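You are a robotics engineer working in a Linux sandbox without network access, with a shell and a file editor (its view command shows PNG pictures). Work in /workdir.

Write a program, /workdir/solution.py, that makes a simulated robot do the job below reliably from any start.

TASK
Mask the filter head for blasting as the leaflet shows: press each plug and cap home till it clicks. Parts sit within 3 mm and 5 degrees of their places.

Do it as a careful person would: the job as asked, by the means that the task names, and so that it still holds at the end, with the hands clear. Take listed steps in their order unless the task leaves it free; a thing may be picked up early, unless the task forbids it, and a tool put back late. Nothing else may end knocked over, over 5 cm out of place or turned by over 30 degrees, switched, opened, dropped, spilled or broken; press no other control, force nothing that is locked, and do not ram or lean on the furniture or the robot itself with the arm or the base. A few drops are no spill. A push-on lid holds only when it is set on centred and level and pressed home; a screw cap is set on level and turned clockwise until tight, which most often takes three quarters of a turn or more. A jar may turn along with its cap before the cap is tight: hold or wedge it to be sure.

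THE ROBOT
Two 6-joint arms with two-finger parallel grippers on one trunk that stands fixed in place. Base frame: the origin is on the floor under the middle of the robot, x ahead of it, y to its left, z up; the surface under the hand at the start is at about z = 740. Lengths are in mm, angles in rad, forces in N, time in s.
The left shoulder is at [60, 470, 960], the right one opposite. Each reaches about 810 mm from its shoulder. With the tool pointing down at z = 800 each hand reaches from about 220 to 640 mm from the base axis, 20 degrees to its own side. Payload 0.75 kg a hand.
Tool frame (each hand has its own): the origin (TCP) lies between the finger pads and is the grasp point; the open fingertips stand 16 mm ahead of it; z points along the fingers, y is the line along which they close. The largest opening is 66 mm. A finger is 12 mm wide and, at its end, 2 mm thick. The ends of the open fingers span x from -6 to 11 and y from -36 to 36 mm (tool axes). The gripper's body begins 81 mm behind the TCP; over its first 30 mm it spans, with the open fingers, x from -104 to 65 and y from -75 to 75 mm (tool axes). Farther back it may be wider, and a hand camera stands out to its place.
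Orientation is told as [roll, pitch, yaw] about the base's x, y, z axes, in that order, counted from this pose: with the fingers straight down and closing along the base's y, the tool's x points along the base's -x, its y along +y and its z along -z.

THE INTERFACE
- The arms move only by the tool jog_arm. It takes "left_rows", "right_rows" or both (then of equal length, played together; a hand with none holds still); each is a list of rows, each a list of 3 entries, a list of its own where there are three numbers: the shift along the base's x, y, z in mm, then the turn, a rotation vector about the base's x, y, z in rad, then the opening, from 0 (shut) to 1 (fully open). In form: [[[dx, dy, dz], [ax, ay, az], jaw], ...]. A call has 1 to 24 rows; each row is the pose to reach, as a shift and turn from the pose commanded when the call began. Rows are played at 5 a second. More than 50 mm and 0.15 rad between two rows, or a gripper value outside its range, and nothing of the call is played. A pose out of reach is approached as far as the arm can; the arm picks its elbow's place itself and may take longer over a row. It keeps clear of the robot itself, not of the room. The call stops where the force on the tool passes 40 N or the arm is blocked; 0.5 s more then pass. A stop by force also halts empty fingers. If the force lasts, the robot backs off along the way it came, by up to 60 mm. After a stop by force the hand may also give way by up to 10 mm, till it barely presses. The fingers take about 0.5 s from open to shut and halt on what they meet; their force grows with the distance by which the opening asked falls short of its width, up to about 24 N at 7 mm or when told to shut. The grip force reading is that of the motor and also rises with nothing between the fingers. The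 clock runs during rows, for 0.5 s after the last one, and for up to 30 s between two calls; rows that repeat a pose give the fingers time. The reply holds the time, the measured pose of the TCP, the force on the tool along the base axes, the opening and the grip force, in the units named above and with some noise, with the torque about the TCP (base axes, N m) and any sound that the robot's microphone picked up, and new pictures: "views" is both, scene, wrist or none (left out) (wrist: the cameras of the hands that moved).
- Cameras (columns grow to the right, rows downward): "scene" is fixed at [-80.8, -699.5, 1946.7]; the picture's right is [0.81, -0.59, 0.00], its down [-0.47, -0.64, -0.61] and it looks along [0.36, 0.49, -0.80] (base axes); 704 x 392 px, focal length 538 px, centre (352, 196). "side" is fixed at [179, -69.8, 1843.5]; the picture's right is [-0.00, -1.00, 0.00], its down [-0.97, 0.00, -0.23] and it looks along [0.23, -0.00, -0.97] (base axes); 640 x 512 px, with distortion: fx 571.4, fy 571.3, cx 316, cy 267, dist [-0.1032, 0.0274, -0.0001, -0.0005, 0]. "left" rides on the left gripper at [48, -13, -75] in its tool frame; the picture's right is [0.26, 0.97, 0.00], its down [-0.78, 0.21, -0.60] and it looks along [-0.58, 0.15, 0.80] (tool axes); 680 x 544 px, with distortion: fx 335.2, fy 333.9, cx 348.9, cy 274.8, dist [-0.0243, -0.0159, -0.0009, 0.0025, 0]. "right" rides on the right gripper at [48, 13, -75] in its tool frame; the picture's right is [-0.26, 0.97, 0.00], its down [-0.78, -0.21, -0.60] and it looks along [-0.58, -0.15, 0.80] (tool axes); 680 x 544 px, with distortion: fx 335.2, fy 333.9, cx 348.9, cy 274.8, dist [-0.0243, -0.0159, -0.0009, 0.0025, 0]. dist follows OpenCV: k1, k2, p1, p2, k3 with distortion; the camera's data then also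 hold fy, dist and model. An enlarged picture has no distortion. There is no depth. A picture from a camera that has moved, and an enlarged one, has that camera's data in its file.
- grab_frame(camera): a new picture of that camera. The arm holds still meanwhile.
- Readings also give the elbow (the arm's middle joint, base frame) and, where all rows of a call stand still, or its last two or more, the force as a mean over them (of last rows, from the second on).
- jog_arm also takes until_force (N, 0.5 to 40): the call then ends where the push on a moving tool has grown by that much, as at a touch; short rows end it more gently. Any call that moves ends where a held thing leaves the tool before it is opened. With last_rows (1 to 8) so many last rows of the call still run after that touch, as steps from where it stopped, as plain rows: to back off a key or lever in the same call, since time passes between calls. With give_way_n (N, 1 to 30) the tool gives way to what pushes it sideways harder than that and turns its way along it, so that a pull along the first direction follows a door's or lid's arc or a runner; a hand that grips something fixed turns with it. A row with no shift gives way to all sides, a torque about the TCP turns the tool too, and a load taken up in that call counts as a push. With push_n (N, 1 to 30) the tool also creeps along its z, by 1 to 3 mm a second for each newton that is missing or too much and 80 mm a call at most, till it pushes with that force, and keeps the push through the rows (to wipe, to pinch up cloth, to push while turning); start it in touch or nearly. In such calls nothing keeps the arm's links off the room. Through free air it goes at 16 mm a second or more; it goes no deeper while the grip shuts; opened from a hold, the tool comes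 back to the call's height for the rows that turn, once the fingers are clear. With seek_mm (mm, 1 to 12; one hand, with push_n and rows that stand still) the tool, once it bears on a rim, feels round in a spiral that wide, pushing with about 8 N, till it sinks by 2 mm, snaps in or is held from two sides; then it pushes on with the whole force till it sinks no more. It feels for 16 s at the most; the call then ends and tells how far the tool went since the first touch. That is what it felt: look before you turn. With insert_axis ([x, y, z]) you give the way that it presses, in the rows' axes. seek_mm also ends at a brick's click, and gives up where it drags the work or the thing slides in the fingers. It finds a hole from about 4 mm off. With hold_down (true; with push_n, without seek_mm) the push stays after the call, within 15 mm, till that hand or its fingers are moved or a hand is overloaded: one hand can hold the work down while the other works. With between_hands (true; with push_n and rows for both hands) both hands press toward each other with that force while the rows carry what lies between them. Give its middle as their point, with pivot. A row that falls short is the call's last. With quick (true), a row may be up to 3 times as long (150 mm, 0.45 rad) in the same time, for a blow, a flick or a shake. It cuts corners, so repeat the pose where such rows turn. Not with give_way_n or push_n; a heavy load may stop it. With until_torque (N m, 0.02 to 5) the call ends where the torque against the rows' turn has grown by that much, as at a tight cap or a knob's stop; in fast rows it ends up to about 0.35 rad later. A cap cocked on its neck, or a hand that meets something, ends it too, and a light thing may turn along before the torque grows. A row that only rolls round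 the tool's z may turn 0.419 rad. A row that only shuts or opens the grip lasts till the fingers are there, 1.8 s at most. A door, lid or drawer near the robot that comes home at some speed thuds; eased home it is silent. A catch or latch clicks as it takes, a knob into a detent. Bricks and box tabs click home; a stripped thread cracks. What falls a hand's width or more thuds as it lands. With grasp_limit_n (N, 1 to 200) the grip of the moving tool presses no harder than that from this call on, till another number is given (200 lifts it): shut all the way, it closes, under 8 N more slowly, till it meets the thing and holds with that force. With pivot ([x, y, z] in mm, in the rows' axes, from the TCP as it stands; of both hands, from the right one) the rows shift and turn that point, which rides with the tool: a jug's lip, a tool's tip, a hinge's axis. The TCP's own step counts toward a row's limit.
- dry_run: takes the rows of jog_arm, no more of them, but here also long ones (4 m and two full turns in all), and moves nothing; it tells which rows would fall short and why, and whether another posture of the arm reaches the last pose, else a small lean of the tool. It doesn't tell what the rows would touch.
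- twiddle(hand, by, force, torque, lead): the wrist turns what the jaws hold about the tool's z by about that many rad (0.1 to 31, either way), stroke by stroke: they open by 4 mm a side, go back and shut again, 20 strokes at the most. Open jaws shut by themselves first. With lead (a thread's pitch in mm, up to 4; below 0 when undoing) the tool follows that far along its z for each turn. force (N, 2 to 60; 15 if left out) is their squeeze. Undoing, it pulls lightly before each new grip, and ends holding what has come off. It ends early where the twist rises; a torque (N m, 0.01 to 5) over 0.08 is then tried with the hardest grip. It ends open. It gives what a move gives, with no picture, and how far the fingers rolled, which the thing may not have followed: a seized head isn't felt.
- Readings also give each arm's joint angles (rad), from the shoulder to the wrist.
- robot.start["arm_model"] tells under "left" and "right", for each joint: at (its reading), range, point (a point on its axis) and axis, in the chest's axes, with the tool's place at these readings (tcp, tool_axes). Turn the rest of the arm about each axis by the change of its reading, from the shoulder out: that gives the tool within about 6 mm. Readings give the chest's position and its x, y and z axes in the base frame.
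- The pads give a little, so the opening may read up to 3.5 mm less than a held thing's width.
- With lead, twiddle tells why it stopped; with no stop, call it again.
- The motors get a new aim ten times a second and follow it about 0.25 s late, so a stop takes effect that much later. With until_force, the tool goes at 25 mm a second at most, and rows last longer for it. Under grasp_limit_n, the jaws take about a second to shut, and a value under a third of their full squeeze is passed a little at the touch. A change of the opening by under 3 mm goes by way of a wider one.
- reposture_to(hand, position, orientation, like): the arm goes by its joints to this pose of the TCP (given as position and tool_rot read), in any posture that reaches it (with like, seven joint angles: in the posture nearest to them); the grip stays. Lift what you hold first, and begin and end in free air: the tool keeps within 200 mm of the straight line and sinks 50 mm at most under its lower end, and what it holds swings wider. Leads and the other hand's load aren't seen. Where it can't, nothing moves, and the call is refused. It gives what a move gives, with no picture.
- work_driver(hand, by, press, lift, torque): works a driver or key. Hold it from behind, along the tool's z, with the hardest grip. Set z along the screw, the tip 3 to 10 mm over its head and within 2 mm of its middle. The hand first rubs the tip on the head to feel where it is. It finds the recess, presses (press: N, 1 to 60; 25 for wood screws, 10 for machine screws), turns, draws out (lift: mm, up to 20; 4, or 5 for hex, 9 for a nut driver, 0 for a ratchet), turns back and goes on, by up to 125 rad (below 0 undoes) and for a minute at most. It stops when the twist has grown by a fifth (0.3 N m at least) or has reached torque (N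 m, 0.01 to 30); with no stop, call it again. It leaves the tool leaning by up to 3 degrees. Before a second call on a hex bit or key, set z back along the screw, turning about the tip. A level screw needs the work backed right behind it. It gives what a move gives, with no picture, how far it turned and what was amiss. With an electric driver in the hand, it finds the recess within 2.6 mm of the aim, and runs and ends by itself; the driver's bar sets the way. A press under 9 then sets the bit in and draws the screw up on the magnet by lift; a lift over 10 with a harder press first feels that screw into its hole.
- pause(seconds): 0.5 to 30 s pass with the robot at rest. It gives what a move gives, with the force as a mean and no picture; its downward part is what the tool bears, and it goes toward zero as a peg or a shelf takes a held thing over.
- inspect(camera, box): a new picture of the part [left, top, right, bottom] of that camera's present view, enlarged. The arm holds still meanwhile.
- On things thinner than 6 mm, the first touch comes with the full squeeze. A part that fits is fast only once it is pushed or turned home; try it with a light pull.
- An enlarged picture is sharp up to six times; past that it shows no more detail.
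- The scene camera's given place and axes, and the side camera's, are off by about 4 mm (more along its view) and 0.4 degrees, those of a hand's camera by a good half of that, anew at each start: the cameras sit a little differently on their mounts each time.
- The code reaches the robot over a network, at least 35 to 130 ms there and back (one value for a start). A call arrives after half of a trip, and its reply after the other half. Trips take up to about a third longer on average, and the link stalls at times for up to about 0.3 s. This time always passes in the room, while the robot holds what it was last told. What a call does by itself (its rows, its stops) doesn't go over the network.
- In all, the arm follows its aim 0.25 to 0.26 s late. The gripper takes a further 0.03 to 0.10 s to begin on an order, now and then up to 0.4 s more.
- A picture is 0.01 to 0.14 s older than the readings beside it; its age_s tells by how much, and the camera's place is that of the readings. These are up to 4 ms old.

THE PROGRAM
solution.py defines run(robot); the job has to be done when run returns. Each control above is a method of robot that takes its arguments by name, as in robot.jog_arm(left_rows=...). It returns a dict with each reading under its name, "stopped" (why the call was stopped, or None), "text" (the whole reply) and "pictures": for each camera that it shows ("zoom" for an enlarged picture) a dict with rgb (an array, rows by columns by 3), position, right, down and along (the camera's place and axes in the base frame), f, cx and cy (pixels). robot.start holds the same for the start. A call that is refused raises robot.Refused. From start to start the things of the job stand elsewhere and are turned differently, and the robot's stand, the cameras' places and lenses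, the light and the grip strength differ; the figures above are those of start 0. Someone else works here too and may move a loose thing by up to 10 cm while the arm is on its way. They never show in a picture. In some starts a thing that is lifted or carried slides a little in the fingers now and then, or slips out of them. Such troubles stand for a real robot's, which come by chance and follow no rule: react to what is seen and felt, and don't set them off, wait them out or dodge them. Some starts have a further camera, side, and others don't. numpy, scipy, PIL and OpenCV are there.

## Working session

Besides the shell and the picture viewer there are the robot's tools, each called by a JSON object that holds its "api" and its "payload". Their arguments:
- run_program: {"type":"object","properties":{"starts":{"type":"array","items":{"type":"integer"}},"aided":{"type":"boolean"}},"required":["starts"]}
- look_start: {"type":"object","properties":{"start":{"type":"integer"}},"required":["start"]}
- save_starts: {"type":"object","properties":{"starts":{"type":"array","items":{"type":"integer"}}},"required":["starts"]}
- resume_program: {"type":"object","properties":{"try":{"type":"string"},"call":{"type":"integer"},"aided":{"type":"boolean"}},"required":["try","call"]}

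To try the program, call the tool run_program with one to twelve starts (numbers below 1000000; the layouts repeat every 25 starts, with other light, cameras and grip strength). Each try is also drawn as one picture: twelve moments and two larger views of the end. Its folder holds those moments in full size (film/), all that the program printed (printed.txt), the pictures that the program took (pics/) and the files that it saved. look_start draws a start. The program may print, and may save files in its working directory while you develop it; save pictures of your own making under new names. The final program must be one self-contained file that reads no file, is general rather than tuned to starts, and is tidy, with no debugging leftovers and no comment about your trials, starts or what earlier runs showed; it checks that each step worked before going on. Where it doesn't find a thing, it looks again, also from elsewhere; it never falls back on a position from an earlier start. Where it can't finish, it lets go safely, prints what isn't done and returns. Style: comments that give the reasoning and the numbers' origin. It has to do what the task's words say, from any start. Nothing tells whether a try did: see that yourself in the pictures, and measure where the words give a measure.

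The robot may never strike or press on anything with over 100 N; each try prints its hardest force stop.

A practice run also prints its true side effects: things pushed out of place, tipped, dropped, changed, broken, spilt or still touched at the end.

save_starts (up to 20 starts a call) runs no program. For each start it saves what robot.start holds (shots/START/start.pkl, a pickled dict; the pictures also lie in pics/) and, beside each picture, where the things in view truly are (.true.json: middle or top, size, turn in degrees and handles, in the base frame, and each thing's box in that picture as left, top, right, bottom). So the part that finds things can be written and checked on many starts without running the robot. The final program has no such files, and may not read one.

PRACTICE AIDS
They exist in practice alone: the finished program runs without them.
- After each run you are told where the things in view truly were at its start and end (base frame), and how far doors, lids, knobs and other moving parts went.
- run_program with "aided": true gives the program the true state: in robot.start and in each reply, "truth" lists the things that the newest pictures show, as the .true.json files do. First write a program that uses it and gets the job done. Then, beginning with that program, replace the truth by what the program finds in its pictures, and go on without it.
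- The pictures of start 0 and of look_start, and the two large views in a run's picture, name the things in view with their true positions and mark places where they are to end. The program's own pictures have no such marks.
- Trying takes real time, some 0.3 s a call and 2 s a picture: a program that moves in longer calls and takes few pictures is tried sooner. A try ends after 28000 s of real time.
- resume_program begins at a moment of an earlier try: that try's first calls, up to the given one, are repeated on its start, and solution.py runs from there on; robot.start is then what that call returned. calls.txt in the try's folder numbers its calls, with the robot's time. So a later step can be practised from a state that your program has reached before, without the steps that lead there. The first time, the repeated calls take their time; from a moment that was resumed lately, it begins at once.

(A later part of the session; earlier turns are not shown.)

```bash
cd /workdir && cat src/p4_survey.py src/p5_plan.py
```

```text
# ---------------------------------------------------------------- seeing the bench from afar

def bench_grid(xs, ys, step):
    return np.stack(np.meshgrid(np.arange(*xs, step), np.arange(*ys, step), BENCH), -1).reshape(-1, 3)


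def sweep(pic, outline, outward, grid, yaws):
    """The three likeliest poses of a pale face with this outline, each with its score."""
    seen = grid[pic.shows(pic.pixels(grid))]
    if len(seen) < 20:
        return []
    # Whatever is darker than the bench, like the arms, is levelled out.
    level = np.percentile(sample(pic.grey, pic.pixels(seen)[None]), 30)
    image, scores = np.log(np.maximum(pic.grey, np.float32(1.1 * level + 0.01))), []
    for yaw in yaws:
        inner, outer = (sample(image, pic.pixels(grid[:, None] + points @ about(2, yaw).T))
                        for points in (outline - 8 * outward, outline + 8 * outward))
        scores.append(np.clip((inner - outer) / 0.3, -1, 1).mean(1))
    scores, found = np.array(scores), []
    for _ in range(3):
        i, j = np.unravel_index(scores.argmax(), scores.shape)
        found.append((scores[i, j], frame(grid[j], about(2, yaws[i]))))
        scores[:, norm(grid - grid[j], axis=1) < 70] = -1
    return found


def sweep_slab(pic, size):
    outline, outward = rounded_rectangle(size[0], size[1], 1, step=14)
    return sweep(pic, outline + UP * size[3], outward, bench_grid((260, 700), (-420, 560), 12),
                 np.arange(0, 180, 6) * DEG)


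def closing_in(pic, point, doubt=12):
    """Search widths, in pixels, for a thing that may be `doubt` mm off, as on the sweep's grid."""
    reach = doubt * pic.lens[0, 0] / max(pic.depth(point), 150)
    return np.maximum(reach * np.array([1, 1, 0.8, 0.6, 0.4, 0.2, 0]), 2)


def leaflet_outline(step):
    """Points on the printed face's lower edge and sides, and their outward normals.

    The leaflet's frame lies in the middle of that lower edge, x away from the robot.
    """
    half, slope, across = LEAFLET[0], unit(np.array([LEAFLET[1], 0, LEAFLET[2]])), np.array([0, 1.0, 0])
    edge = [(across * y, -slope) for y in np.arange(10 - half, half - 5, step)]
    edge += [(across * side * half + slope * s, across * side)
             for side in (1, -1) for s in np.arange(10, 200, step)]
    return np.swapaxes(edge, 0, 1)


def sweep_leaflet(pic):
    return sweep(pic, *leaflet_outline(14), bench_grid((560, 820), (-400, 400), 8),
                 np.arange(-24, 25, 2) * DEG)


def leaflet_corners(margin):
    return np.array([[x, side * (LEAFLET[0] + margin), z] for side in (1, -1) for x, z in
                     ((0, 0), (2 * LEAFLET[1], 0), (LEAFLET[1], LEAFLET[2] + margin))])


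def spots(pic, kind):
    """The middles, in pixels, of patches that have the colour and size of this kind of part."""
    mask = (pic.patches(kind) & ~pic.hidden).astype(np.uint8)
    count, labels, stats, middles = cv2.connectedComponentsWithStats(mask)
    side_view, top_view = kind.width_at(np.arange(kind.height)).sum(), np.pi * kind.radius ** 2
    for i in range(1, count):
        middle, ray = pic.on_level(middles[i], BENCH + kind.height / 2), pic.ray(middles[i])
        pixel = pic.depth(middle) / pic.lens[0, 0] * np.sqrt(ray @ pic.pose[:3, 2])  # in mm
        area = stats[i, cv2.CC_STAT_AREA] * pixel ** 2 / np.hypot(side_view * norm(ray[:2]), top_view * ray[2])
        # It may be half hidden, or two may touch; the rest of the room lies beyond the bench.
        if not (0.25 < area < 4 and 170 < middle[0] < 810 and abs(middle[1]) < 680):
            continue
        patch = labels == i
        length = 2 * pixel * cv2.minEnclosingCircle(np.argwhere(patch).astype(np.float32))[1]
        if (length < (0.75 + 0.45 * area) * np.hypot(kind.height, 2 * kind.radius)
                and pic.chroma[patch].max() > 0.17 and abs(np.median(pic.hue[patch]) - kind.hues[1]) < 9):
            yield middles[i]


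class Bench:
    """What is known of the things on the bench."""

    def __init__(self):
        self.head = self.block = self.leaflet = None
        self.parts = []  # the loose ones
        self.done = []  # (kind, seat) of those that are home
        self.decoys = []  # (kind, place) of patches that proved to be no part

    def open_seats(self, kind):
        return [seat for seat in kind.seats if (kind, seat) not in self.done]

    def home(self, kind, seat):
        return self.head @ frame([*seat, kind.home_z])

    def seat_of(self, part):
        """The open seat in which a part sits, home or not, if any."""
        for seat in self.open_seats(part.kind):
            if norm(place(inv(self.head), part.pose[:3, 3])[:2] - seat) < 5 and part.tilt < 12 * DEG:
                return seat
        return None

    @property
    def slabs(self):
        return [(pose, size) for pose, size in ((self.head, PLATE), (self.block, BLOCK))
                if pose is not None]

    # -- learning from pictures

    def without_leaflet(self, pic):
        """It shows every part in colour, and the head too."""
        if self.leaflet is None:
            return pic
        corners = place(self.leaflet, leaflet_corners(12))
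        between_corners = np.linspace(corners[:, None], corners[None], 12).reshape(-1, 3)
        in_front = between_corners[pic.depth(between_corners) > 20]
        return pic.without(pic.cover([in_front])) if len(in_front) else pic

    def find_leaflet(self, pics):
        score, pose = max((found for pic in pics for found in sweep_leaflet(pic)),
                          key=lambda found: found[0], default=(0, None))
        if score > 0.45:
            self.leaflet = pose

    def follow_leaflet(self, pic):
        """See the leaflet as this camera does, so that its distance from the work comes out right."""
        if self.leaflet is None:
            return
        points, outward = leaflet_outline(5)
        edges = points, np.cross([-LEAFLET[2], 0, LEAFLET[1]], outward), np.ones(len(points), bool)
        points, pic.screens = place(self.leaflet, points), self.slabs
        fit = align(pic, pic.grey, lambda eye: edges, self.leaflet,
                    closing_in(pic, points[norm(points - pic.eye, axis=1).argmin()], 22),
                    (12, 12, 0.1, 1e-4, 1e-4, 0.02), 0.03, near=2)
        if fit.hits > 20 and fit.share > 0.45:  # its sides are faint against the wall
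            self.leaflet = on_bench(fit.pose)

    def find_head(self, pics):
        """Look for the head, either way round; give whether it is clearly seen."""
        views = []
        for pic in pics:
            fits, clean = [Fit(np.eye(4))], self.without_leaflet(pic)
            for (_, pose), flip in product(sweep_slab(clean, PLATE), (0, np.pi)):
                fits.append(follow_head(clean, pose @ frame(axes=about(2, flip)), closing_in(pic, pose[:3, 3])))
            # The wrong way round, at most three quarters as many edges fit.
            fit = max(fits, key=lambda f: f.hits * f.share)
            if fit.share > 0.5 and fit.hits > 250 - 12 * len(self.done):  # each part hides some
                views.append((fit.hits, on_bench(fit.pose @ frame(UP * PLATE[3])), pic))
        if views:
            self.head = max(views, key=lambda view: view[0])[1]
        for _, pose, pic in views:  # make the cameras agree
            pic.pose = shifted(pic.pose, (self.head - pose)[:3, 3])
        return bool(views)

    def find_block(self, pics):
        outline, outward = rounded_rectangle(*BLOCK[:3], step=5)
        edges = outline + UP * BLOCK[3], np.cross(UP, outward), np.ones(len(outline), bool)
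        for pic in map(self.without_leaflet, pics):
            for score, pose in sweep_slab(pic, BLOCK):
                fit = align(pic, pic.grey, lambda eye: edges, pose, closing_in(pic, pose[:3, 3]), (10, 0.1), 0.02)
                if score > 0.5 and fit.share > 0.6 and outside_slab(self.head, PLATE, pose[:3, 3]) > 40:
                    self.block = on_bench(fit.pose @ frame(UP * BLOCK[3]))
                    return

    def grounds(self, pic, uv, kind):
        """Where a part seen at this pixel may rest: on the bench, the head or the block."""
        def under(level):
            return pic.on_level(uv, BENCH + level + kind.height / 2) - UP * kind.height / 2

        grounds = [under(size[3]) for pose, size in self.slabs
                   if outside_slab(pose, size, under(size[3])) < 8]
        if not grounds or outside_slab(self.head, PLATE, under(0)) > -12:
            grounds.insert(0, under(0))
        return grounds

    def near_head(self, part, margin):
        return outside_slab(self.head, PLATE, part.middle) < margin

    def in_the_open(self, part):
        return all(outside_slab(pose, size, part.middle) > 25 for pose, size in self.slabs)

    def rest(self, part, eye):
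        """One picture tells a part's distance poorly: slide it along the sight onto the bench."""
        rest = min(part.kind.rests, key=lambda pose: abs(angle(pose[:3, 2], UP) - part.tilt))
        rest = frame(UP * BENCH, about(2, np.arctan2(part.pose[1, 2], part.pose[0, 2]))) @ rest
        sight, drop = part.middle - eye, Part(part.kind, rest).middle - part.middle
        if self.in_the_open(part) and abs(drop[2]) < 10 and angle(rest[:3, 2], part.pose[:3, 2]) < 10 * DEG:
            part.pose = shifted(rest, sight * drop[2] / sight[2] - drop)

    def without_seated(self, pic):
        """Hide the parts that are home, allowing for a camera that is 3 mm and 0.3 degrees off."""
        doubt = pic.lens[0, 0] * (0.005 + 3 / norm(self.head[:3, 3] - pic.eye))
        seated = [place(self.home(kind, seat), piece) for kind, seat in self.done for piece in kind.pieces]
        return pic.without(grown(pic.cover(seated), round(doubt)))

    def note_parts(self, pic, within=np.inf):
        """Add the parts that a picture shows; a view from close by also corrects their places."""
        pic = self.without_seated(self.without_leaflet(pic))
        for kind in KINDS:
            known = [part for part in self.parts if part.kind is kind]
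            for uv in spots(pic, kind):
                ground, ray = self.grounds(pic, uv, kind)[0], pic.ray(uv)
                if norm(ground - pic.eye) > within or any(
                        k is kind and norm(np.cross(p - pic.eye, ray)) < 25 for k, p in self.decoys):
                    continue
                off = [norm(np.cross(part.middle - pic.eye, ray)) for part in known]
                if off and min(off) < 24:  # the cameras disagree by up to 20 mm
                    part = known.pop(np.argmin(off))
                    if np.isfinite(within) and not part.examined:
                        part.pose = frame(ground)
                else:
                    self.parts.append(Part(kind, frame(ground)))

    def check_seats(self, pics):
        """Reopen each seat that is in view but shows its part's colour in no picture."""
        for kind, seat in list(self.done):
            shares = []
            for pic in map(self.without_leaflet, pics):
                there = pic.cover([place(self.home(kind, seat), piece) for piece in kind.pieces[-2:]])
                there &= ~pic.hidden & (pic.patches(kind) | ~pic.coloured)
                if there.sum() > 10:
                    shares.append(pic.patches(kind)[there].mean())
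            if max(shares, default=1) < 0.5:
                self.done.remove((kind, seat))

    # -- room for the gripper

    def from_leaflet(self, points):
        if self.leaflet is None:
            return np.full(points.shape[:-1], np.inf)
        x, y, z = np.moveaxis(place(inv(self.leaflet), points), -1, 0)
        before = (LEAFLET[1] * z - LEAFLET[2] * x) / np.hypot(*LEAFLET[1:])
        return np.maximum.reduce([before, abs(y) - LEAFLET[0], z - LEAFLET[2]])

    def free_places(self, moved):
        """Some well separated places to set a part down, those between the arms first."""
        grid = bench_grid((295, 620), (-420, 421), 15)
        room = [outside_slab(pose, size, grid) for pose, size in self.slabs] + [self.from_leaflet(grid)]
        room += [norm((grid - part.middle)[:, :2], axis=1) - part.kind.radius
                 for part in self.parts if part is not moved]
        farther_arm = np.hypot(grid[:, 0] - 60, abs(grid[:, 1]) + 470)
        costs = ramp(np.min(room, 0) - moved.kind.radius, 70, 35) + (np.maximum(farther_arm - 540, 0) / 130) ** 2
        places = []
        while len(places) < 7 and np.isfinite(costs.min()):
            places.append(grid[costs.argmin()])
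            costs[norm(grid - places[-1], axis=1) < 90] = np.inf
        return places

    def stops(self, part):
        """Poses in which a part may be set down; one that is not upright may also be laid down."""
        places = self.free_places(part)
        poses = [frame(p) for p in places]
        if part.tilt > 45 * DEG:
            lying = min(part.kind.rests[1:-1], key=lambda rest: abs(rest[2, 2]))
            poses += [frame(p, about(2, yaw)) @ lying for p in places[:3] for yaw in np.arange(0, 360, 30) * DEG]
        return poses

    def crowding(self, poses, opening, at):
        """A cost for tool poses that come near anything but the part or seat at `at`."""
        hull = gripper_points(opening)
        points = place(poses, hull)
        height = points[..., 2] - BENCH
        # The fingertips are guided to a millimetre; the body's place is known less well.
        need = np.interp(-hull[:, 2], [-16, 80], [2, 8])

        def near(point):
            return 3 < norm((point - at)[:2]) < 230

        def from_post(middle, radius, top):
            return gap(norm(points[..., :2] - middle[:2], axis=-1) - radius, height - top)

        fixed = [height + 2, self.from_leaflet(points) - 4, gap(points[..., 0] - DECK[0], height - DECK[1])]
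        fixed += [gap(outside_slab(pose, size, points), height - size[3]) for pose, size in self.slabs]
        fixed += [from_post(middle, kind.radius,
                            kind.home_z + kind.height if (kind, seat) in self.done else kind.entry_z)
                  for kind in KINDS for seat in kind.seats if near(middle := self.home(kind, seat)[:3, 3])]
        loose = np.full(height.shape, np.inf)
        for part in self.parts:
            for piece in part.kind.pieces if near(part.middle) else ():
                piece = place(part.pose, piece)
                radius = norm((piece - piece.mean(0))[:, :2], axis=1).max()
                loose = np.minimum(loose, from_post(piece.mean(0), radius, piece[:, 2].max() - BENCH))
        overhang = points[..., 0].max(-1, where=height < STORES[1], initial=0) - max(STORES[0], at[0] + 15)
        return (ramp(np.min(fixed, 0), 3 * need, need).max(-1) + np.clip(overhang, 0, 60) / 20
                # A loose part gives way if need be.
                + np.minimum(ramp(loose, 3 * need, need).max(-1), 6 - np.minimum(loose.min(-1), 0)))


def gap(beside, above):
    return np.hypot(np.maximum(beside, 0), np.maximum(above, 0)) + np.minimum(np.maximum(beside, above), 0)


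# ---------------------------------------------------------------- choosing grasps
# A part keeps its slant in the fingers from pick to place, but it is round, so the
# hand may stand anywhere about its axis at either end.

SPINS = np.array([frame(axes=about(2, a)) for a in np.arange(0, 360, 10) * DEG])
SET_DOWN = 5.0  # the cost of setting a part down on the way and taking it anew


def grips(kind):
    """The poses that a part can have in the hand, and their costs."""
    found = [(turn([np.pi / 2, 0, 0]), kind.height / 2, 7), (turn([-np.pi / 2, 0, 0]), kind.height / 2, 7)]
    for slant in (*range(-170, -80, 10), *range(-80, 80, 5), *range(80, 181, 10)):
        # At about 20 degrees the camera sees best both the part and what lies under it.
        height, cost = kind.grip_z[abs(slant) > 90], np.log1p(((slant - 20) / 25) ** 2)
        if kind.port and 80 < abs(slant) < 130:  # a plug's flange is in the way, so take that
            height, cost = 12.5, cost + 4
        found.append((about(1, slant * DEG) @ DOWN, height, cost))
    return (np.array([frame(PAD - axes[:, 2] * height, axes) for axes, height, _ in found]),
            np.array([cost for *_, cost in found]))


@dataclass(eq=False)
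class Station:
    """A pose of a part: where it is, where it may be set down, or its seat."""
    pose: np.ndarray
    seat: tuple = None
    costs: np.ndarray = None  # of holding it there, by arm and grip
    tools: np.ndarray = None  # the best tool pose for each of these
    left: float = 0.0  # the cost of the rest of the way


@dataclass
class Move:
    cost: float
    arm: Arm
    grasp: np.ndarray  # the tool's pose
    goal: Station


def best_tools(bench, arm, kind, pose, held):
    """For each pose in the hand, the cost and the tool pose with which to hold a part at `pose`."""
    tools = pose @ SPINS @ inv(held)[:, None]
    costs = np.maximum(arm.strain(tools), arm.strain(shifted(tools, UP * 60)))
    possible = np.isfinite(costs) & (tools[..., 2, 2] < 0)
    openings = np.array([kind.opening(pose_in_hand) for pose_in_hand in held]).round()
    for opening in set(openings[possible.any(1)]):
        these = possible & (openings == opening)[:, None]
        costs[these] += bench.crowding(tools[these], opening, place(pose, UP * kind.height / 2))
    costs[~possible] = np.inf
    costs += 0.15 * abs(arm.joints(tools)[..., 3] - arm.angles[3])  # no needless roll of the forearm
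    best = np.arange(len(held)), costs.argmin(1)
    return costs[best], tools[best]


class Planner:
    """Finds the cheapest way to bring parts of one kind to their seats."""

    def __init__(self, bench, arms, kind):
        self.bench, self.arms, self.kind = bench, arms, kind
        self.held, self.grip_costs = grips(kind)
        self.seats = [self.station(bench.home(kind, seat), seat) for seat in bench.open_seats(kind)]
        for seat in self.seats:  # beyond these slants the hand's camera doesn't see the seat
            slants = np.copysign(np.arccos(-self.held[:, 2, 2]), -self.held[:, 0, 2]) / DEG
            seat.costs += ramp(slants, 45, 55) + ramp(slants, 0, -15)

    def station(self, pose, seat=None):
        costs, tools = zip(*(best_tools(self.bench, arm, self.kind, pose, self.held) for arm in self.arms))
        return Station(pose, seat, np.array(costs), np.array(tools))

    def move(self, start, goals, favoured=None):
        bias = np.array([[0.0 if arm is favoured else 0.5] for arm in self.arms])
        costs = np.array([start.costs + self.grip_costs + bias + goal.costs + goal.left for goal in goals])
        goal, arm, grip = np.unravel_index(costs.argmin(), costs.shape)
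        return Move(costs.min(), self.arms[arm], start.tools[arm, grip], goals[goal])

    def pairing(self, parts, favoured):
        """The part and seat to do next; all are paired, so that no part is left a bad seat."""
        starts = [self.station(part.pose) for part in parts]
        costs = np.array([[min(self.move(start, [seat], favoured).cost, 3 * SET_DOWN)
                           for seat in self.seats] for start in starts])
        # One that has fallen on the head may be in the others' way, so it goes first.
        costs += [[4 * part.failures - 30 * self.bench.near_head(part, 0)] for part in parts]
        i, j = min(zip(*linear_sum_assignment(costs)), key=lambda pair: costs[pair])
        return parts[i], self.seats[j].seat

    def route(self, part, seat, favoured):
        """The first move toward a seat. On the way, the part may be set down for the other
        arm to take, or to be turned round and stood up."""
        start, goals = self.station(part.pose), [s for s in self.seats if s.seat == seat]
        direct = self.move(start, goals, favoured)
        if direct.cost < SET_DOWN + 1.5 + start.costs.min() + goals[0].costs.min():
            return direct
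        stops = [self.station(pose) for pose in self.bench.stops(part)]
        for onward in (goals, goals + stops):
            for stop in stops:
                stop.left = SET_DOWN + self.move(stop, onward).cost
        return self.move(start, goals + stops, favoured)
```

```bash
cd /workdir && cat src/p6_job.py
```

```text
# ---------------------------------------------------------------- the job

CLEAR = BENCH + 70  # a seated plug, the highest thing to pass over, stands 57 mm high
GOOD_PART = 0.5  # share of a part's outline that must fit; a wrong fit gets about half of it


def view_round(pose, kind, margin):
    """Points that frame a part, for an enlarged picture."""
    heights = (-margin, kind.height + margin)
    return place(pose, np.vstack([ring(8) * (kind.radius + margin) + UP * z for z in heights]))


class Job:
    def __init__(self, robot):
        self.robot, self.bench = robot, Bench()
        self.arms = [Arm(robot, side) for side in ("left", "right")]
        self.arm = None  # the one at work; the other is parked
        self.load = self.held = None  # the part in its fingers, and its pose in the tool's frame

    def run(self):
        for arm in self.arms:
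            self.attempt(arm.unfold, arm.outlook(0))
        for _ in range(2):
            for kind in KINDS:
                for _ in range(6 + 4 * len(kind.seats)):
                    if self.bench.open_seats(kind) and not self.attempt(self.advance, kind):
                        self.recover()
            self.attempt(self.park)
            fitted = len(self.bench.done)
            self.attempt(lambda: self.bench.check_seats(self.survey()))
            if len(self.bench.done) == fitted:
                break
        missing = [f"{len(seats)} x {kind.name}" for kind in KINDS if (seats := self.bench.open_seats(kind))]
        print("Not done: " + ", ".join(missing) if missing else "All plugs and caps are home.")

    def attempt(self, step, *args):
        """Take a step; give whether it has worked."""
        try:
            step(*args)
            return True
        except (Trouble, self.robot.Refused) as trouble:
            print(f"After {len(self.bench.done)} parts: {trouble}")
            return False

    def advance(self, kind):
        """Bring one part to its seat, or one stop nearer to it."""
        parts = self.find(kind)
        part, seat = Planner(self.bench, self.arms, kind).pairing(parts, self.arm)
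        part.failures += 1  # unless it gets through
        view = None
        for looks in range(5):  # a close look may call for another grasp, and that for another look
            move = Planner(self.bench, self.arms if looks < 3 else [self.arm], kind).route(part, seat, self.arm)
            if np.isinf(move.cost) and view:
                raise Trouble(f"there is no way to take the {kind.name} to its seat")
            if np.isinf(move.cost):  # it may stand better than it seems from afar
                move.arm = min(self.arms, key=lambda arm: norm(part.middle - arm.shoulder))
                move.grasp = move.arm.facing(part.middle)
            if view and view.arm is move.arm and (looks > 1 or norm(difference(move.grasp, view.grasp)[3:]) < 0.6):
                break
            self.work_with(move.arm)
            self.examine(part, move.grasp)
            view = move
        if self.bench.seat_of(part):
            self.bench.parts.remove(part)
            self.arm.clicked = False
            self.make_sure(part, self.bench.seat_of(part), move.grasp[:3, :3])
            return
        self.pick(part, move.grasp)
        if move.goal.seat:
            self.fit(seat)
        else:
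            self.set_down([move.goal.pose])
        part.failures -= 1

    def recover(self):
        """After a trouble: get clear, put down what is held, and look at everything anew."""
        if self.arm:
            self.arm.aim_known = False
            self.attempt(self.rise)
            if self.load and self.arm.width > 4:
                self.attempt(self.see_load)
                self.load.pose = self.arm.pose @ self.held
                self.attempt(self.set_down, self.bench.stops(self.load))
            for _ in range(2):
                if self.load and self.arm.width > 4:
                    self.attempt(self.unload)
            if self.load:  # if no camera shows where it has fallen, it is sought under the hand
                self.load.pose = frame([*place(self.arm.pose, PAD)[:2], BENCH])
                self.bench.parts.append(self.load)
                self.load = None
            self.attempt(self.arm.grip, FULL_OPENING)
        self.attempt(self.survey)

    # -- getting about

    def hull(self):
        """Points on the working gripper and its load, in the tool's frame."""
        points = [gripper_points(self.arm.width)]
        if self.load:
            points.append(place(self.held, np.vstack(self.load.kind.pieces)[::6]))
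        return np.vstack(points)

    def raised(self, pose):
        return shifted(pose, UP * max(0, CLEAR - place(pose, self.hull())[:, 2].min()))

    def rise(self):
        self.arm.go(self.raised(self.arm.pose))
        if not self.arm.aim_known:
            self.arm.regain_aim()

    def travel(self, pose):
        """Go up, over everything and round the leaflet, and down to a pose."""
        if not self.arm.aim_known:
            self.rise()
        arm, start, end = self.arm, self.raised(self.arm.pose), self.raised(pose)

        def room(poses):
            return self.bench.from_leaflet(place(np.array(poses), self.hull())).min()

        for bow in (0, 40, 80, 140):
            across = [self.raised(p) for p in arm.line(start, end, bow)]
            if room(across) > min(25, room([start, end]) - 2):
                break
        arm.follow(arm.line(arm.pose, start) + [start] + across + arm.line(end, pose))

    def park(self):
        if self.arm:
            self.travel(self.arm.outlook(0))
        self.arm = None

    def work_with(self, arm):
        if arm is not self.arm:
            self.park()
        self.arm = arm
        if not arm.has_bearings and self.bench.head is not None:
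            self.get_bearings()

    def get_bearings(self):
        """Look at the head with the forearm rolled either way; that tells the joints' offsets."""
        arm, bench, known = self.arm, self.bench, self.bench.head
        middle = place(known, UP * PLATE[3])
        views = np.array([frame(middle) @ SPINS @ frame(axes=leaning(0, lean * DEG)) @ frame(-UP * back)
                          for lean in (20, 35, 50, 60, 70) for back in (130, 200, 300, 400, 550)]).reshape(-1, 4, 4)
        views = views[views[:, 2, 3] > CLEAR + 50]
        costs = arm.strain(views) + norm(views[:, :3, 3] - middle, axis=1) / 150
        costs += 20 * bench.crowding(views, FULL_OPENING, middle)
        for roll in (-0.9, 0.9):
            wish = costs + 3 * abs(arm.joints(views)[:, 3] - roll)
            if np.isfinite(wish.min()):
                self.travel(views[wish.argmin()])
                pic = arm.look()
                if not arm.mount_known:
                    arm.find_mount()
                    pic = arm.look()
                arm.has_bearings |= self.see_head(pic, middle, known)

    # -- looking for things

    def fixed_pictures(self):
        """From the fixed cameras, the steepest first; the parked arms swing out of their way."""
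        for arm in self.arms:
            arm.follow([arm.outlook(heading) for heading in np.linspace(0, 85, 13) * DEG])
        pics = [Picture(self.robot.grab_frame(camera=name)["pictures"][name])
                for name in ("scene", "side") if name in self.robot.start["pictures"]]
        for arm in self.arms:
            arm.follow([arm.outlook(heading) for heading in np.linspace(85, 0, 13) * DEG])
        return sorted(pics, key=lambda pic: pic.pose[2, 2])

    def survey(self):
        self.park()
        bench, pics = self.bench, self.fixed_pictures()
        bench.find_leaflet(pics)
        if bench.find_head(pics) or bench.head is not None:
            bench.find_block(pics)
            bench.parts = [part for part in bench.parts if part.examined
                           or not any(pic.shows(pic.pixels(part.middle)) for pic in pics)]
            for pic in pics:
                bench.note_parts(pic)
        return pics

    def scan(self):
        """Look over the whole bench with the hands' cameras."""
        for arm in self.arms:
            self.work_with(arm)
            arm.opening = FULL_OPENING
            for reach, heading in ((240, 0), (240, 50), (400, 70), (400, 40), (400, 10), (400, -15)):
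                self.travel(arm.outlook(heading * DEG, reach))
                pic = arm.look()
                if self.bench.head is not None or self.bench.find_head([pic]):
                    self.bench.note_parts(pic, within=520)

    def find(self, kind):
        """The loose parts of a kind; if none is known, look for them, ever more closely."""
        for look in (None, self.survey, self.scan):
            if look:
                look()
            # A patch of colour far back among the stores is the last to be tried.
            parts = [part for part in self.bench.parts if part.kind is kind
                     and (part.middle[0] < STORES[0] + 95 or part.examined or look == self.scan)]
            if parts:
                return parts
        self.bench.decoys.clear()  # one of them may be the part after all
        raise Trouble(f"no {kind.name} is found")

    def examine(self, part, grasp):
        """See just where and how a part rests: from a little way behind a grasp, else from higher up."""
        arm, bench, kind = self.arm, self.bench, part.kind
        arm.opening = FULL_OPENING
        steep = frame(grasp[:3, 3], leaning(arm.joints(grasp)[0], 0.8 * angle(grasp[:3, 2], -UP)))
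        for pose, backs in ((grasp, (60, 30, 0, 120)), (steep, (130, 160, 190))):
            views = np.array([self.raised(shifted(pose, -back * grasp[:3, 2])) for back in backs])
            costs = arm.strain(views) + bench.crowding(views, FULL_OPENING, part.middle)
            if np.isfinite(costs.min()):
                self.travel(views[np.argmin(np.maximum(costs, 3))])
                if self.recognise(part, arm.look()):
                    return
        bench.parts.remove(part)
        if not part.examined:
            bench.decoys.append((kind, part.middle))
        raise Trouble(f"the {kind.name} isn't where it was seen")

    def recognise(self, part, pic):
        """Find a part in the hand's picture, within 60 mm of its known place; give whether it is there."""
        bench, kind = self.bench, part.kind
        if bench.near_head(part, 40) and not self.see_head(pic, part.middle) and bench.near_head(part, 0):
            return False  # a part that is home could be taken for it
        others = [p.middle for p in bench.parts if p.kind is kind and p is not part]
        others += [Part(k, bench.home(k, seat)).middle for k, seat in bench.done
                   if k is kind and not bench.near_head(part, 0)]
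        pic = bench.without_seated(pic)
        pic.screens = bench.slabs

        def off(uv, point=part.middle):
            return norm(np.cross(point - pic.eye, pic.ray(uv)))

        for uv in sorted(spots(pic, kind), key=off):
            if off(uv) < 60 and all(off(uv) < off(uv, other) + 5 for other in others):
                fit = search_part(pic, kind, bench.grounds(pic, uv, kind))
                if fit.share > GOOD_PART and fit.hits > 35 and bench.from_leaflet(fit.pose[:3, 3]) > -10:
                    part.pose, part.examined = fit.pose, True
                    bench.rest(part, pic.eye)
                    bench.follow_leaflet(pic)
                    bench.note_parts(pic, within=260)
                    return True
        return False

    def see_head(self, pic, around, known=None):
        """Find the head in the hand's picture; give whether it is about where it was."""
        fit = follow_head(pic, self.bench.head)
        if fit.share < 0.7:
            fit = max(fit, search_head(pic, self.bench.head, around), key=lambda f: f.hits)
        # Over a corner few edges are in view, and then nearly all of them must fit.
        if fit.hits < 35 or fit.share < np.interp(fit.hits, [35, 150], [0.75, 0.45]):
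            return False
        if known is not None and norm((fit.pose - known)[:2, 3]) > 35:
            known = None  # it has been moved since
        self.bench.head = self.arm.correct_by(fit.pose, (1, 0.3 * DEG), known)
        pic.pose = self.arm.pose @ self.arm.mount
        return True

    def see_load(self):
        """Measure how the part sits in the fingers; it may have slid or swung in them."""
        arm, kind = self.arm, self.load.kind
        pic = arm.look(view_round(arm.pose @ self.held, kind, 12))
        fit = follow_part(pic, kind, [arm.pose @ self.held], (5, 0.2))
        if fit.share < 0.75:
            slips = [frame(PAD + slide[[0, 2, 1]], about(1, swing)) @ frame(-PAD)
                     for slide in (0 * UP, *6 * ring(6)) for swing in (0, -0.4, 0.4)]
            fit = follow_part(pic, kind, [arm.pose @ slip @ self.held for slip in slips], (5, 0.2))
        if fit.share < GOOD_PART or arm.width < 4:
            raise Trouble(f"the {kind.name} isn't seen in the fingers")
        self.held = inv(arm.pose) @ fit.pose

    # -- taking and putting down

    def pick(self, part, grasp):
        arm, kind = self.arm, part.kind
        held = inv(grasp) @ part.pose
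        top = place(part.pose, np.vstack(kind.pieces))[:, 2].max()
        arm.opening = kind.opening(held)
        hover = UP * (top + 5 - place(grasp, gripper_points(arm.opening))[:, 2].min())
        self.travel(shifted(grasp, hover + UP * 20))
        arm.alight(shifted(grasp, hover))
        pic = arm.look(view_round(part.pose, kind, 12))
        pic.screens = self.bench.slabs
        fit = follow_part(pic, kind, [shifted(part.pose, off) for off in (0 * UP, *5 * ring(6))], (8, 0.1))
        if fit.share < GOOD_PART or fit.hits < 35:
            raise Trouble(f"the {kind.name} has moved")
        part.pose = fit.pose
        if part.tilt < 5 * DEG and abs(part.pose[2, 3] - BENCH) < 8 and self.bench.in_the_open(part):
            part.pose = arm.correct_by(part.pose, (1.5, 1.2 * DEG))
        grasp = part.pose @ inv(held)
        arm.settle(shifted(grasp, hover), 1.1)
        arm.lower(grasp)
        if norm((arm.pose - grasp)[:3, 3]) > 5:
            raise Trouble(f"the fingers don't get down to the {kind.name}")
        arm.grip(0)
        if arm.width < 4:
            arm.grip(kind.opening(held))
            raise Trouble(f"the fingers have missed the {kind.name}")
        self.bench.parts.remove(part)
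        self.load, self.held = part, inv(arm.pose) @ part.pose
        self.held[1, 3] = held[1, 3]  # the fingers centre it
        self.rise()
        self.see_load()

    def holding_at(self, pose, axes):
        """The tool pose, nearest to these axes, that holds the load at a pose."""
        axes = between(axes @ self.held[:3, 2], pose[:3, 2]) @ axes
        return frame(pose[:3, 3] - axes @ self.held[:3, 3], axes)

    def choose(self, poses, preference=0.0):
        """Of these poses for the load, the index and tool pose of the easiest."""
        costs, tools = zip(*(best_tools(self.bench, self.arm, self.load.kind, pose, self.held[None])
                             for pose in poses))
        best = np.argmin(np.ravel(costs) + preference)
        if np.isinf(costs[best][0]):
            raise Trouble(f"as the {self.load.kind.name} sits in the fingers, its place is out of reach")
        return best, tools[best][0]

    def set_down(self, poses):
        """Set the load down in one of these poses, upright if it can be."""
        self.put(self.choose(poses, [3 * (1 - pose[2, 2]) for pose in poses])[1])

    def unload(self):
        """Put the load on a free place, however it sits in the fingers."""
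        tools = np.array([self.arm.facing(p) for p in self.bench.free_places(self.load)])
        tools[:, 2, 3] += BENCH - place(tools, self.hull())[..., 2].min(-1)
        self.put(tools[self.arm.strain(tools).argmin()])

    def put(self, tool):
        arm, part = self.arm, self.load
        self.travel(shifted(tool, UP * 28))
        arm.settle(shifted(tool, UP * 8), 1.5)
        for height in np.arange(4, -15, -2.0):  # down, until the bench stops the hand
            arm.glide([shifted(tool, UP * height)])
            if arm.pose[2, 3] - tool[2, 3] - height > 2.5:
                break
        arm.glide([shifted(tool, UP * (arm.pose[2, 3] - tool[2, 3]))])
        part.pose = arm.pose @ self.held
        self.bench.parts.append(part)
        self.let_go()
        self.rise()

    def let_go(self):
        kind, self.load = self.load.kind, None
        self.arm.grip(max(kind.opening(self.held), self.arm.width + 8))

    # -- fitting

    def approach(self, seat):
        """Carry the load over a seat, this one if it can be; give the seat and the tool's axes."""
        bench, kind = self.bench, self.load.kind
        for _ in range(3):
            seats = bench.open_seats(kind)
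            best, tool = self.choose([bench.home(kind, s) for s in seats], [8.0 * (s != seat) for s in seats])
            self.travel(self.raised(tool))
            pic = self.arm.look()
            if self.see_head(pic, bench.home(kind, seats[best])[:3, 3]):
                bench.follow_leaflet(pic)
                return seats[best], self.choose([bench.home(kind, seats[best])])[1][:3, :3]
            self.travel(self.arm.outlook(0))  # the head has been moved
            bench.find_head(self.fixed_pictures())
        raise Trouble("the head isn't where it was seen")

    def fit(self, seat):
        """Enter the load into a seat and press it home."""
        arm, bench, part, kind = self.arm, self.bench, self.load, self.load.kind
        seat, axes = self.approach(seat)

        def at(z):
            return self.holding_at(bench.head @ frame([*seat, z]), axes)

        def foot():
            return (inv(bench.head) @ arm.pose @ self.held)[2, 3]

        arm.clicked = False
        for attempt in range(6):
            arm.go(at(kind.entry_z + 27))
            arm.alight(at(kind.entry_z + 9))
            pic = arm.look()
            head_seen = self.see_head(pic, bench.home(kind, seat)[:3, 3])
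            seen = follow_part(pic, kind, [arm.pose @ self.held], (2, 0.05), 2)
            if attempt or seen.share < 0.6 or norm((seen.pose - arm.pose @ self.held)[:3, 3]) > 1:
                self.see_load()
            change = difference(at(kind.entry_z + 9), arm.pose)
            if not head_seen or norm(change[:3]) > 14 or norm(change[3:]) > 0.12:
                seat, axes = self.approach(seat)  # the head has been moved, or the part has swung
                continue
            arm.settle(at(kind.entry_z + 5), 0.7)
            arm.glide([at(kind.entry_z + z) for z in (2.5, 0, -2, -4, -6)])
            if foot() > kind.entry_z - 3:
                arm.glide([at(foot())], 4, PAD)
            if foot() < kind.entry_z - 3:
                break
        else:
            raise Trouble(f"the {kind.name} doesn't enter its seat")
        self.press(at, foot, kind.home_z, PAD, 14)
        if not arm.clicked:  # before letting go, see that the seat is still under it
            head_seen = self.see_head(arm.look(), bench.home(kind, seat)[:3, 3])
            part.pose = arm.pose @ self.held
            if not head_seen or bench.seat_of(part) != seat:
                raise Trouble("the head has been moved")
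        self.let_go()
        self.make_sure(part, seat, axes)

    def press(self, at, foot, home, point, most):
        """Push straight down, ever harder, until it clicks or the fingers slide."""
        arm = self.arm
        while foot() > home + 3 and not arm.clicked:
            before = foot()
            arm.glide([at(before - 2), at(max(before - 4, home))], 1, point)
            if before - foot() < 1.5:
                break
        for push in range(4, most + 1, 2):
            if arm.clicked or foot() < home - 3:
                break
            arm.glide([at(foot())], push, point)
        arm.glide([at(foot())])

    def make_sure(self, part, seat, axes):
        """See that a part is home. If it hasn't clicked, press on its top with the fingertips."""
        arm, bench, kind = self.arm, self.bench, part.kind
        tip = min(finger(0, 1, 0)[:2], key=lambda corner: (axes @ corner)[2])
        sunk = replace(kind, profile=kind.profile[-2:])  # a port hides its plug's shank

        def at(z):
            return frame(place(bench.head, [*seat, z + kind.height]) - axes @ tip, axes)

        def foot():
            return place(inv(bench.head) @ arm.pose, tip)[2] - kind.height

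        for presses in range(4):
            arm.go(at(kind.entry_z + 3))
            pic = arm.look()
            self.see_head(pic, bench.home(kind, seat)[:3, 3])
            home = bench.home(kind, seat)
            fit = max(follow_part(pic, sunk, [home], (3, 0.1)),
                      follow_part(pic, kind, [shifted(home, UP * 6)], (3, 0.1)), key=lambda f: f.share)
            off, tilt = place(inv(home), fit.pose[:3, 3]), angle(fit.pose[:3, 2], home[:3, 2])
            there = fit.share > 0.4 and norm(off[:2]) < 5 and tilt < 15 * DEG
            level = there and max(norm(off[:2]), off[2]) < 2.7 and tilt < 4.5 * DEG  # 3 mm and 5 degrees are allowed
            if (level and (arm.clicked or presses > 1)) or (arm.clicked and (presses or not there)):
                bench.done.append((kind, seat))
                return
            if not there or presses == 3:
                break
            arm.grip(0)
            arm.settle(at(kind.home_z + off[2] + 5), 1.0)
            self.press(at, foot, kind.home_z, tip, 24)
        part.pose = fit.pose
        bench.parts.append(part)
        raise Trouble(f"the {kind.name} isn't home")


def run(robot):
    Job(robot).run()
```

```bash
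cd /workdir && cat dev_log.py dev_drop.py ed.py stat.sh show.py t4.py lib.py; nproc
```

```text
import pickle,traceback,time
np.set_printoptions(precision=1,suppress=True,linewidth=250)
LOG=open('log.txt','w');N=[0]
def fmt(x):
    if isinstance(x,np.ndarray) and x.shape==(4,4): return '<%.1f %.1f %.1f t%.1f>'%(*x[:3,3],angle(x[:3,2],UP)/DEG)
    if isinstance(x,np.ndarray): return ' '.join(str(x).split()) if x.size<7 else '..'
    if isinstance(x,Fit): return 'Fit%s %d %.2f'%(fmt(x.pose),x.hits,x.share)
    if isinstance(x,Part): return x.kind.name[0]+fmt(x.pose)
    if isinstance(x,Kind): return x.name
    if isinstance(x,Arm): return x.side
    if isinstance(x,Move): return 'Move %.1f %s %s q%s -> %s %s'%(x.cost,x.arm.side,fmt(x.grasp),fmt(x.arm.joints(x.grasp)),x.goal.seat,fmt(x.goal.pose))
    if isinstance(x,(tuple,list)): return '('+' '.join(fmt(y) for y in x[:14])+')'
    if isinstance(x,(float,np.floating)): return '%.1f'%x
    return str(x) if isinstance(x,(str,int,bool,np.integer,np.bool_,type(None))) else '.'
def log(*a): print(N[0],*map(fmt,a),file=LOG,flush=True)
def wrap(owner,name,before=False,args=True,extra=None):
    f=owner[name] if isinstance(owner,dict) else getattr(owner,name)
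    def g(*a,**k):
        if before: log('>',name,*(a[1:] if args else ()))
        r=f(*a,**k)
        if not before or extra: log(' ',name,*(a[1:] if args and not before else ()),'=',r,*(extra(*a) if extra else ()))
        return r
    if isinstance(owner,dict): owner[name]=g
    else: setattr(owner,name,g)
for n in('advance','unload','recover','set_down','fit','pick'): wrap(Job,n,True,n!='set_down')
wrap(Job,'survey',extra=lambda j,*a:('head',j.bench.head,'block',j.bench.block,'leaf',j.bench.leaflet,j.bench.parts))
wrap(Job,'scan',extra=lambda j,*a:(j.bench.parts,))
wrap(Job,'get_bearings',extra=lambda j,*a:(j.arm,j.arm.offsets/DEG,j.arm.mount_known,j.bench.head))
wrap(Job,'put',args=False,extra=lambda j,*a:(j.bench.parts[-1],))
wrap(Arm,'lower',args=False,extra=lambda a,p:((a.pose-p)[:3,3],))
_grip=Arm.grip
def grip(a,o,**k):
    p=a.pose;_grip(a,o,**k);log('  grip',float(o),a.width,(a.pose-p)[:3,3])
Arm.grip=grip
wrap(Job,'see_load',extra=lambda j,*a:(j.held,j.arm.width))
wrap(Job,'press',args=False,extra=lambda j,at,foot,*a:(foot(),j.arm.clicked,PUSH[0]))
wrap(Planner,'route',args=False);wrap(globals(),'follow_part',args=False);wrap(Arm,'alight',args=False)
HF=[None];PUSH=[0]
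_fh=follow_head
def follow_head(*a):
    f=_fh(*a)
    if HF[0] is None or f.hits>HF[0].hits: HF[0]=f
    return f
def _hf(*a):
    f,HF[0]=HF[0],None;return f,
wrap(Job,'see_head',args=False,extra=_hf);wrap(Bench,'find_head',args=False,extra=_hf)
_gl=Arm.glide
def glide(self,poses,push=0.,*a):
    if push: PUSH[0]=push
    _gl(self,poses,push,*a)
Arm.glide=glide
class Spy:
    def __init__(s,r): s.r=r;s.start=r.start;s.Refused=r.Refused
    def __getattr__(s,n):
        def f(**k):
            N[0]+=1
            if N[0]>1150: raise KeyboardInterrupt
            r=getattr(s.r,n)(**k)
            if r.get('stopped'): log('STOP',r['stopped'])
            if r.get('heard') and r['heard']!='snap': log('HEARD',str(r['heard']))
            return r
        return f
_print=print
def print(*a,**k):
    if not k: log('PRINT',*a)
    _print(*a,**k)
PICS=[]
_look=Arm.look
def look(self,*a):
    p=_look(self,*a);PICS.append((N[0],self.side,p.pose.copy(),self.pose,self.width));return p
Arm.look=look
_run=run
def run(robot):
    t=time.time()
    try: _run(Spy(robot))
    except KeyboardInterrupt: _print('cut off')
    except BaseException: log(traceback.format_exc());raise
    finally: pickle.dump(PICS,open('pics.pkl','wb'));log('real s',time.time()-t)


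# ---- practice harness: lets go of parts on purpose to exercise the recovery
JOB=[None];RNG=[None];ARMED=[None];DROPS={};TRUTH=[None];TRUTHS={}
_init=Job.__init__
def init(j,r):
    _init(j,r);JOB[0]=j;RNG[0]=np.random.default_rng(int(abs(r.start['left_position'][0])*1000))
Job.__init__=init
_pick=Job.pick
def pick(j,part,g):
    ARMED[0]=None;_pick(j,part,g);k=part.kind.name[0]
    if DROPS.get(k,0)<dict(y=1,b=1,g=1,o=1,r=3)[k] and part.tilt<.2 and RNG[0].random()<.8:
        ARMED[0]=RNG[0].choice([0,0,1,2,3]);DROPS[k]=DROPS.get(k,0)+1
Job.pick=pick
def jog(s,**k):
    j=JOB[0];key=[n for n in k if n.endswith('rows')][0];rows=k[key];N[0]+=1
    if j and j.load and ARMED[0] is not None and len(rows)>1:
        ARMED[0]-=1
        if ARMED[0]<0:
            ARMED[0]=None;n=RNG[0].integers(1,min(len(rows),19));last=rows[n][:2];o=(j.arm.width+14)/66
            r=dict(s.r.jog_arm(**{key:rows[:n]+[last+[o]]*3+[last+[0]]*2}));r['stopped']='let slip on purpose';log('DROP',j.load.kind,np.array(r[j.arm.side+'_position']))
            return r
    r=s.r.jog_arm(**k)
    if r.get('stopped'): log('STOP',r['stopped'])
    if r.get('truth'): TRUTHS[N[0]]=r['truth'];pickle.dump(TRUTHS,open('truths.pkl','wb'))
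    return r
Spy.jog_arm=jog
import glob
def sub(p,a,b,n=1):
    f=glob.glob(f'/workdir/src/p{p}_*.py')[0] if isinstance(p,int) else p
    s=open(f).read(); assert s.count(a)>=1,(f,a); assert n==0 or s.count(a)==1,(f,'ambiguous',a); open(f,'w').write(s.replace(a,b))
def span(p,a,b,new):
    f=glob.glob(f'/workdir/src/p{p}_*.py')[0];s=open(f).read();i=s.index(a);j=s.index(b,i);open(f,'w').write(s[:i]+new+s[j:])
for d in "$@"; do echo "== $d $(tail -1 $d/log.txt)"; grep -E "get_bearings|STOP|HEARD" $d/log.txt | cut -c1-170; echo "press: $(grep ' press ' $d/log.txt | awk '{printf "%s/%s%s ",$5,$7,($6=="True"?"":"!")}')"; done
from lib import *
# show.py cols width run:call,call ...
ims=[]
for a in sys.argv[3:]:
    run,calls=a.split(':');g=run_pics(run)
    for n in calls.split(','):
        im=cv2.imread(g.file(int(n)));cv2.putText(im,f'{run}:{n}',(5,22),0,.7,(0,255,255),2);ims.append(im)
w=int(sys.argv[2]);mont(ims,'v/a.png',int(sys.argv[1]),w,int(w*.8))
from lib import *
for k in KINDS: print(k.name,[(round(angle(p[:3,2],UP)/DEG),round(p[2,3],1)) for p in k.rests])
for cams in(('side','scene'),('scene',)):
  E=[];nb=0;LE=[]
  for s in SHOTS[::1 if len(cams)==2 else 2]:
    st,T,V=shot(s);b=Bench();pics=[Picture(st['pictures'][c]) for c in cams];pics.sort(key=lambda p:p.pose[2,2])
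    b.find_leaflet(pics)
    if not b.find_head(pics): print(s,'no head');continue
    b.find_block(pics)
    for p in pics:b.note_parts(p)
    msg=[]
    for t in T:
        c=np.array(t['centre'])
        if t['name']=='filter head':
            if norm(b.head[:2,3]-c[:2])>20 or abs((np.arctan2(b.head[1,0],b.head[0,0])/DEG-t['yaw']+180)%360-180)>4: msg+=['HEAD']
        if t['name']=='plug block':
            if b.block is None: nb+=1
            elif norm(b.block[:2,3]-c[:2])>25: msg+=['block',b.block[:2,3]-c[:2]]
        if 'leaflet' in t['name'] and b.leaflet is not None: LE.append([*(place(b.leaflet,[96,0,0])-c)[:2],np.arctan2(b.leaflet[1,0],b.leaflet[0,0])/DEG-t['yaw']-90])
    P=list(b.parts);vis={(t['name'],tuple(t['centre'])) for c in cams for t in V[c]}
    for t in T:
        k=[k for k in KINDS if k.name.split()[0]==t['name'].split()[0]]
        if not k:continue
        c=np.array(t['centre']);m=[p for p in P if p.kind is k[0] and norm(p.middle-c)<45]
        if m: p=min(m,key=lambda p:norm(p.middle-c));P.remove(p);E.append(norm((p.middle-c)[:2]))
        elif (t['name'],tuple(t['centre'])) in vis: msg+=['miss',t['name'][0],c[:2]]
    for p in P: msg+=['extra',p.kind.name[0],p.middle[:2].round()]
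    if b.leaflet is None: msg+=['noleaflet']
    if msg:print(s,*msg)
  print(cams,np.percentile(E,[50,90,99]),'noblock',nb,len(LE),np.mean(LE,0),np.std(LE,0))
import pickle,glob,sys,json,time,os
exec(''.join(open(f).read() for f in sorted(glob.glob('/workdir/src/p*.py'))))
from mont import mont
np.set_printoptions(precision=1,suppress=True,linewidth=200)
def data_of(png):
    d=json.load(open(png[:-4]+'.json'));d['rgb']=cv2.imread(png)[...,::-1].copy();return d
def bgr(data):
    pic=Picture(data);rgb=np.asarray(data['rgb'])
    if 'dist' in data: rgb=cv2.undistort(rgb,pic.lens,np.array(data['dist'],float))
    return rgb[...,::-1].copy()
def overlay(im,pic,image,edges,pose,faint=.008,near=1.):
    p,t,s=edges(place(inv(pose),pic.eye));p=place(pose,p);k=(pic.depth(p)>10)&pic.shows(pic.pixels(p));p,t,s=p[k],t[k],s[k]
    if len(p)==0: return im
    n=unit(np.cross(t@pose[:3,:3].T,p-pic.eye)@pic.pose[:3,:2]);o,c=find_edges(image,pic.pixels(p),n,s,max(3,2*near),faint)
    for uv,a,b in zip(pic.pixels(p),o,c): cv2.circle(im,tuple(np.round(uv).astype(int)),1,(255,0,0) if b<.5 else (0,255,0) if abs(a)<near else (0,0,255),-1)
    return im
def shot(s):
    st=pickle.load(open('/workdir/shots/%s/start.pkl'%s,'rb'));T={};V={}
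    for f in glob.glob('/workdir/shots/%s/pics/*.true.json'%s):
        V[f.split('_')[-1].split('.')[0]]=th=json.load(open(f))['things']
        for t in th: T[(t['name'],tuple(t['centre']))]=t
    return st,list(T.values()),V
SHOTS=sorted(int(s) for s in os.listdir('/workdir/shots'))
class Rb: pass
def run_pics(run):
    """{call: (Picture with true-ish pose and finger mask, bgr, file, arm)} lazily"""
    d=f'/workdir/runs/{run}';P=sorted(pickle.load(open(d+'/pics.pkl','rb')),key=lambda p:p[0])
    files=sorted((f for f in glob.glob(d+'/pics/*.png') if not os.path.basename(f).startswith('000') and 'scene' not in f and 'side' not in f),key=lambda f:int(os.path.basename(f).split('_')[0]))
    M={p[0]:(p,f) for p,f in zip(P,files)}
    def get(n):
        p,f=M[n];data=data_of(f);pic=Picture(data);pic.pose=p[2]
        r=Rb();r.start=shot(0)[0];a=Arm(r,p[1])
        a.reply={p[1]+'_position':p[3][:3,3],p[1]+'_tool_rot':Rotation.from_matrix(p[3][:3,:3]@DOWN).as_euler('xyz'),p[1]+'_gripper_width':p[4]}
        pic.hidden|=a.fingers_in(pic);return pic,bgr(data),f,a
    get.calls=sorted(M);get.file=lambda n:M[n][1]
    return get
2
```

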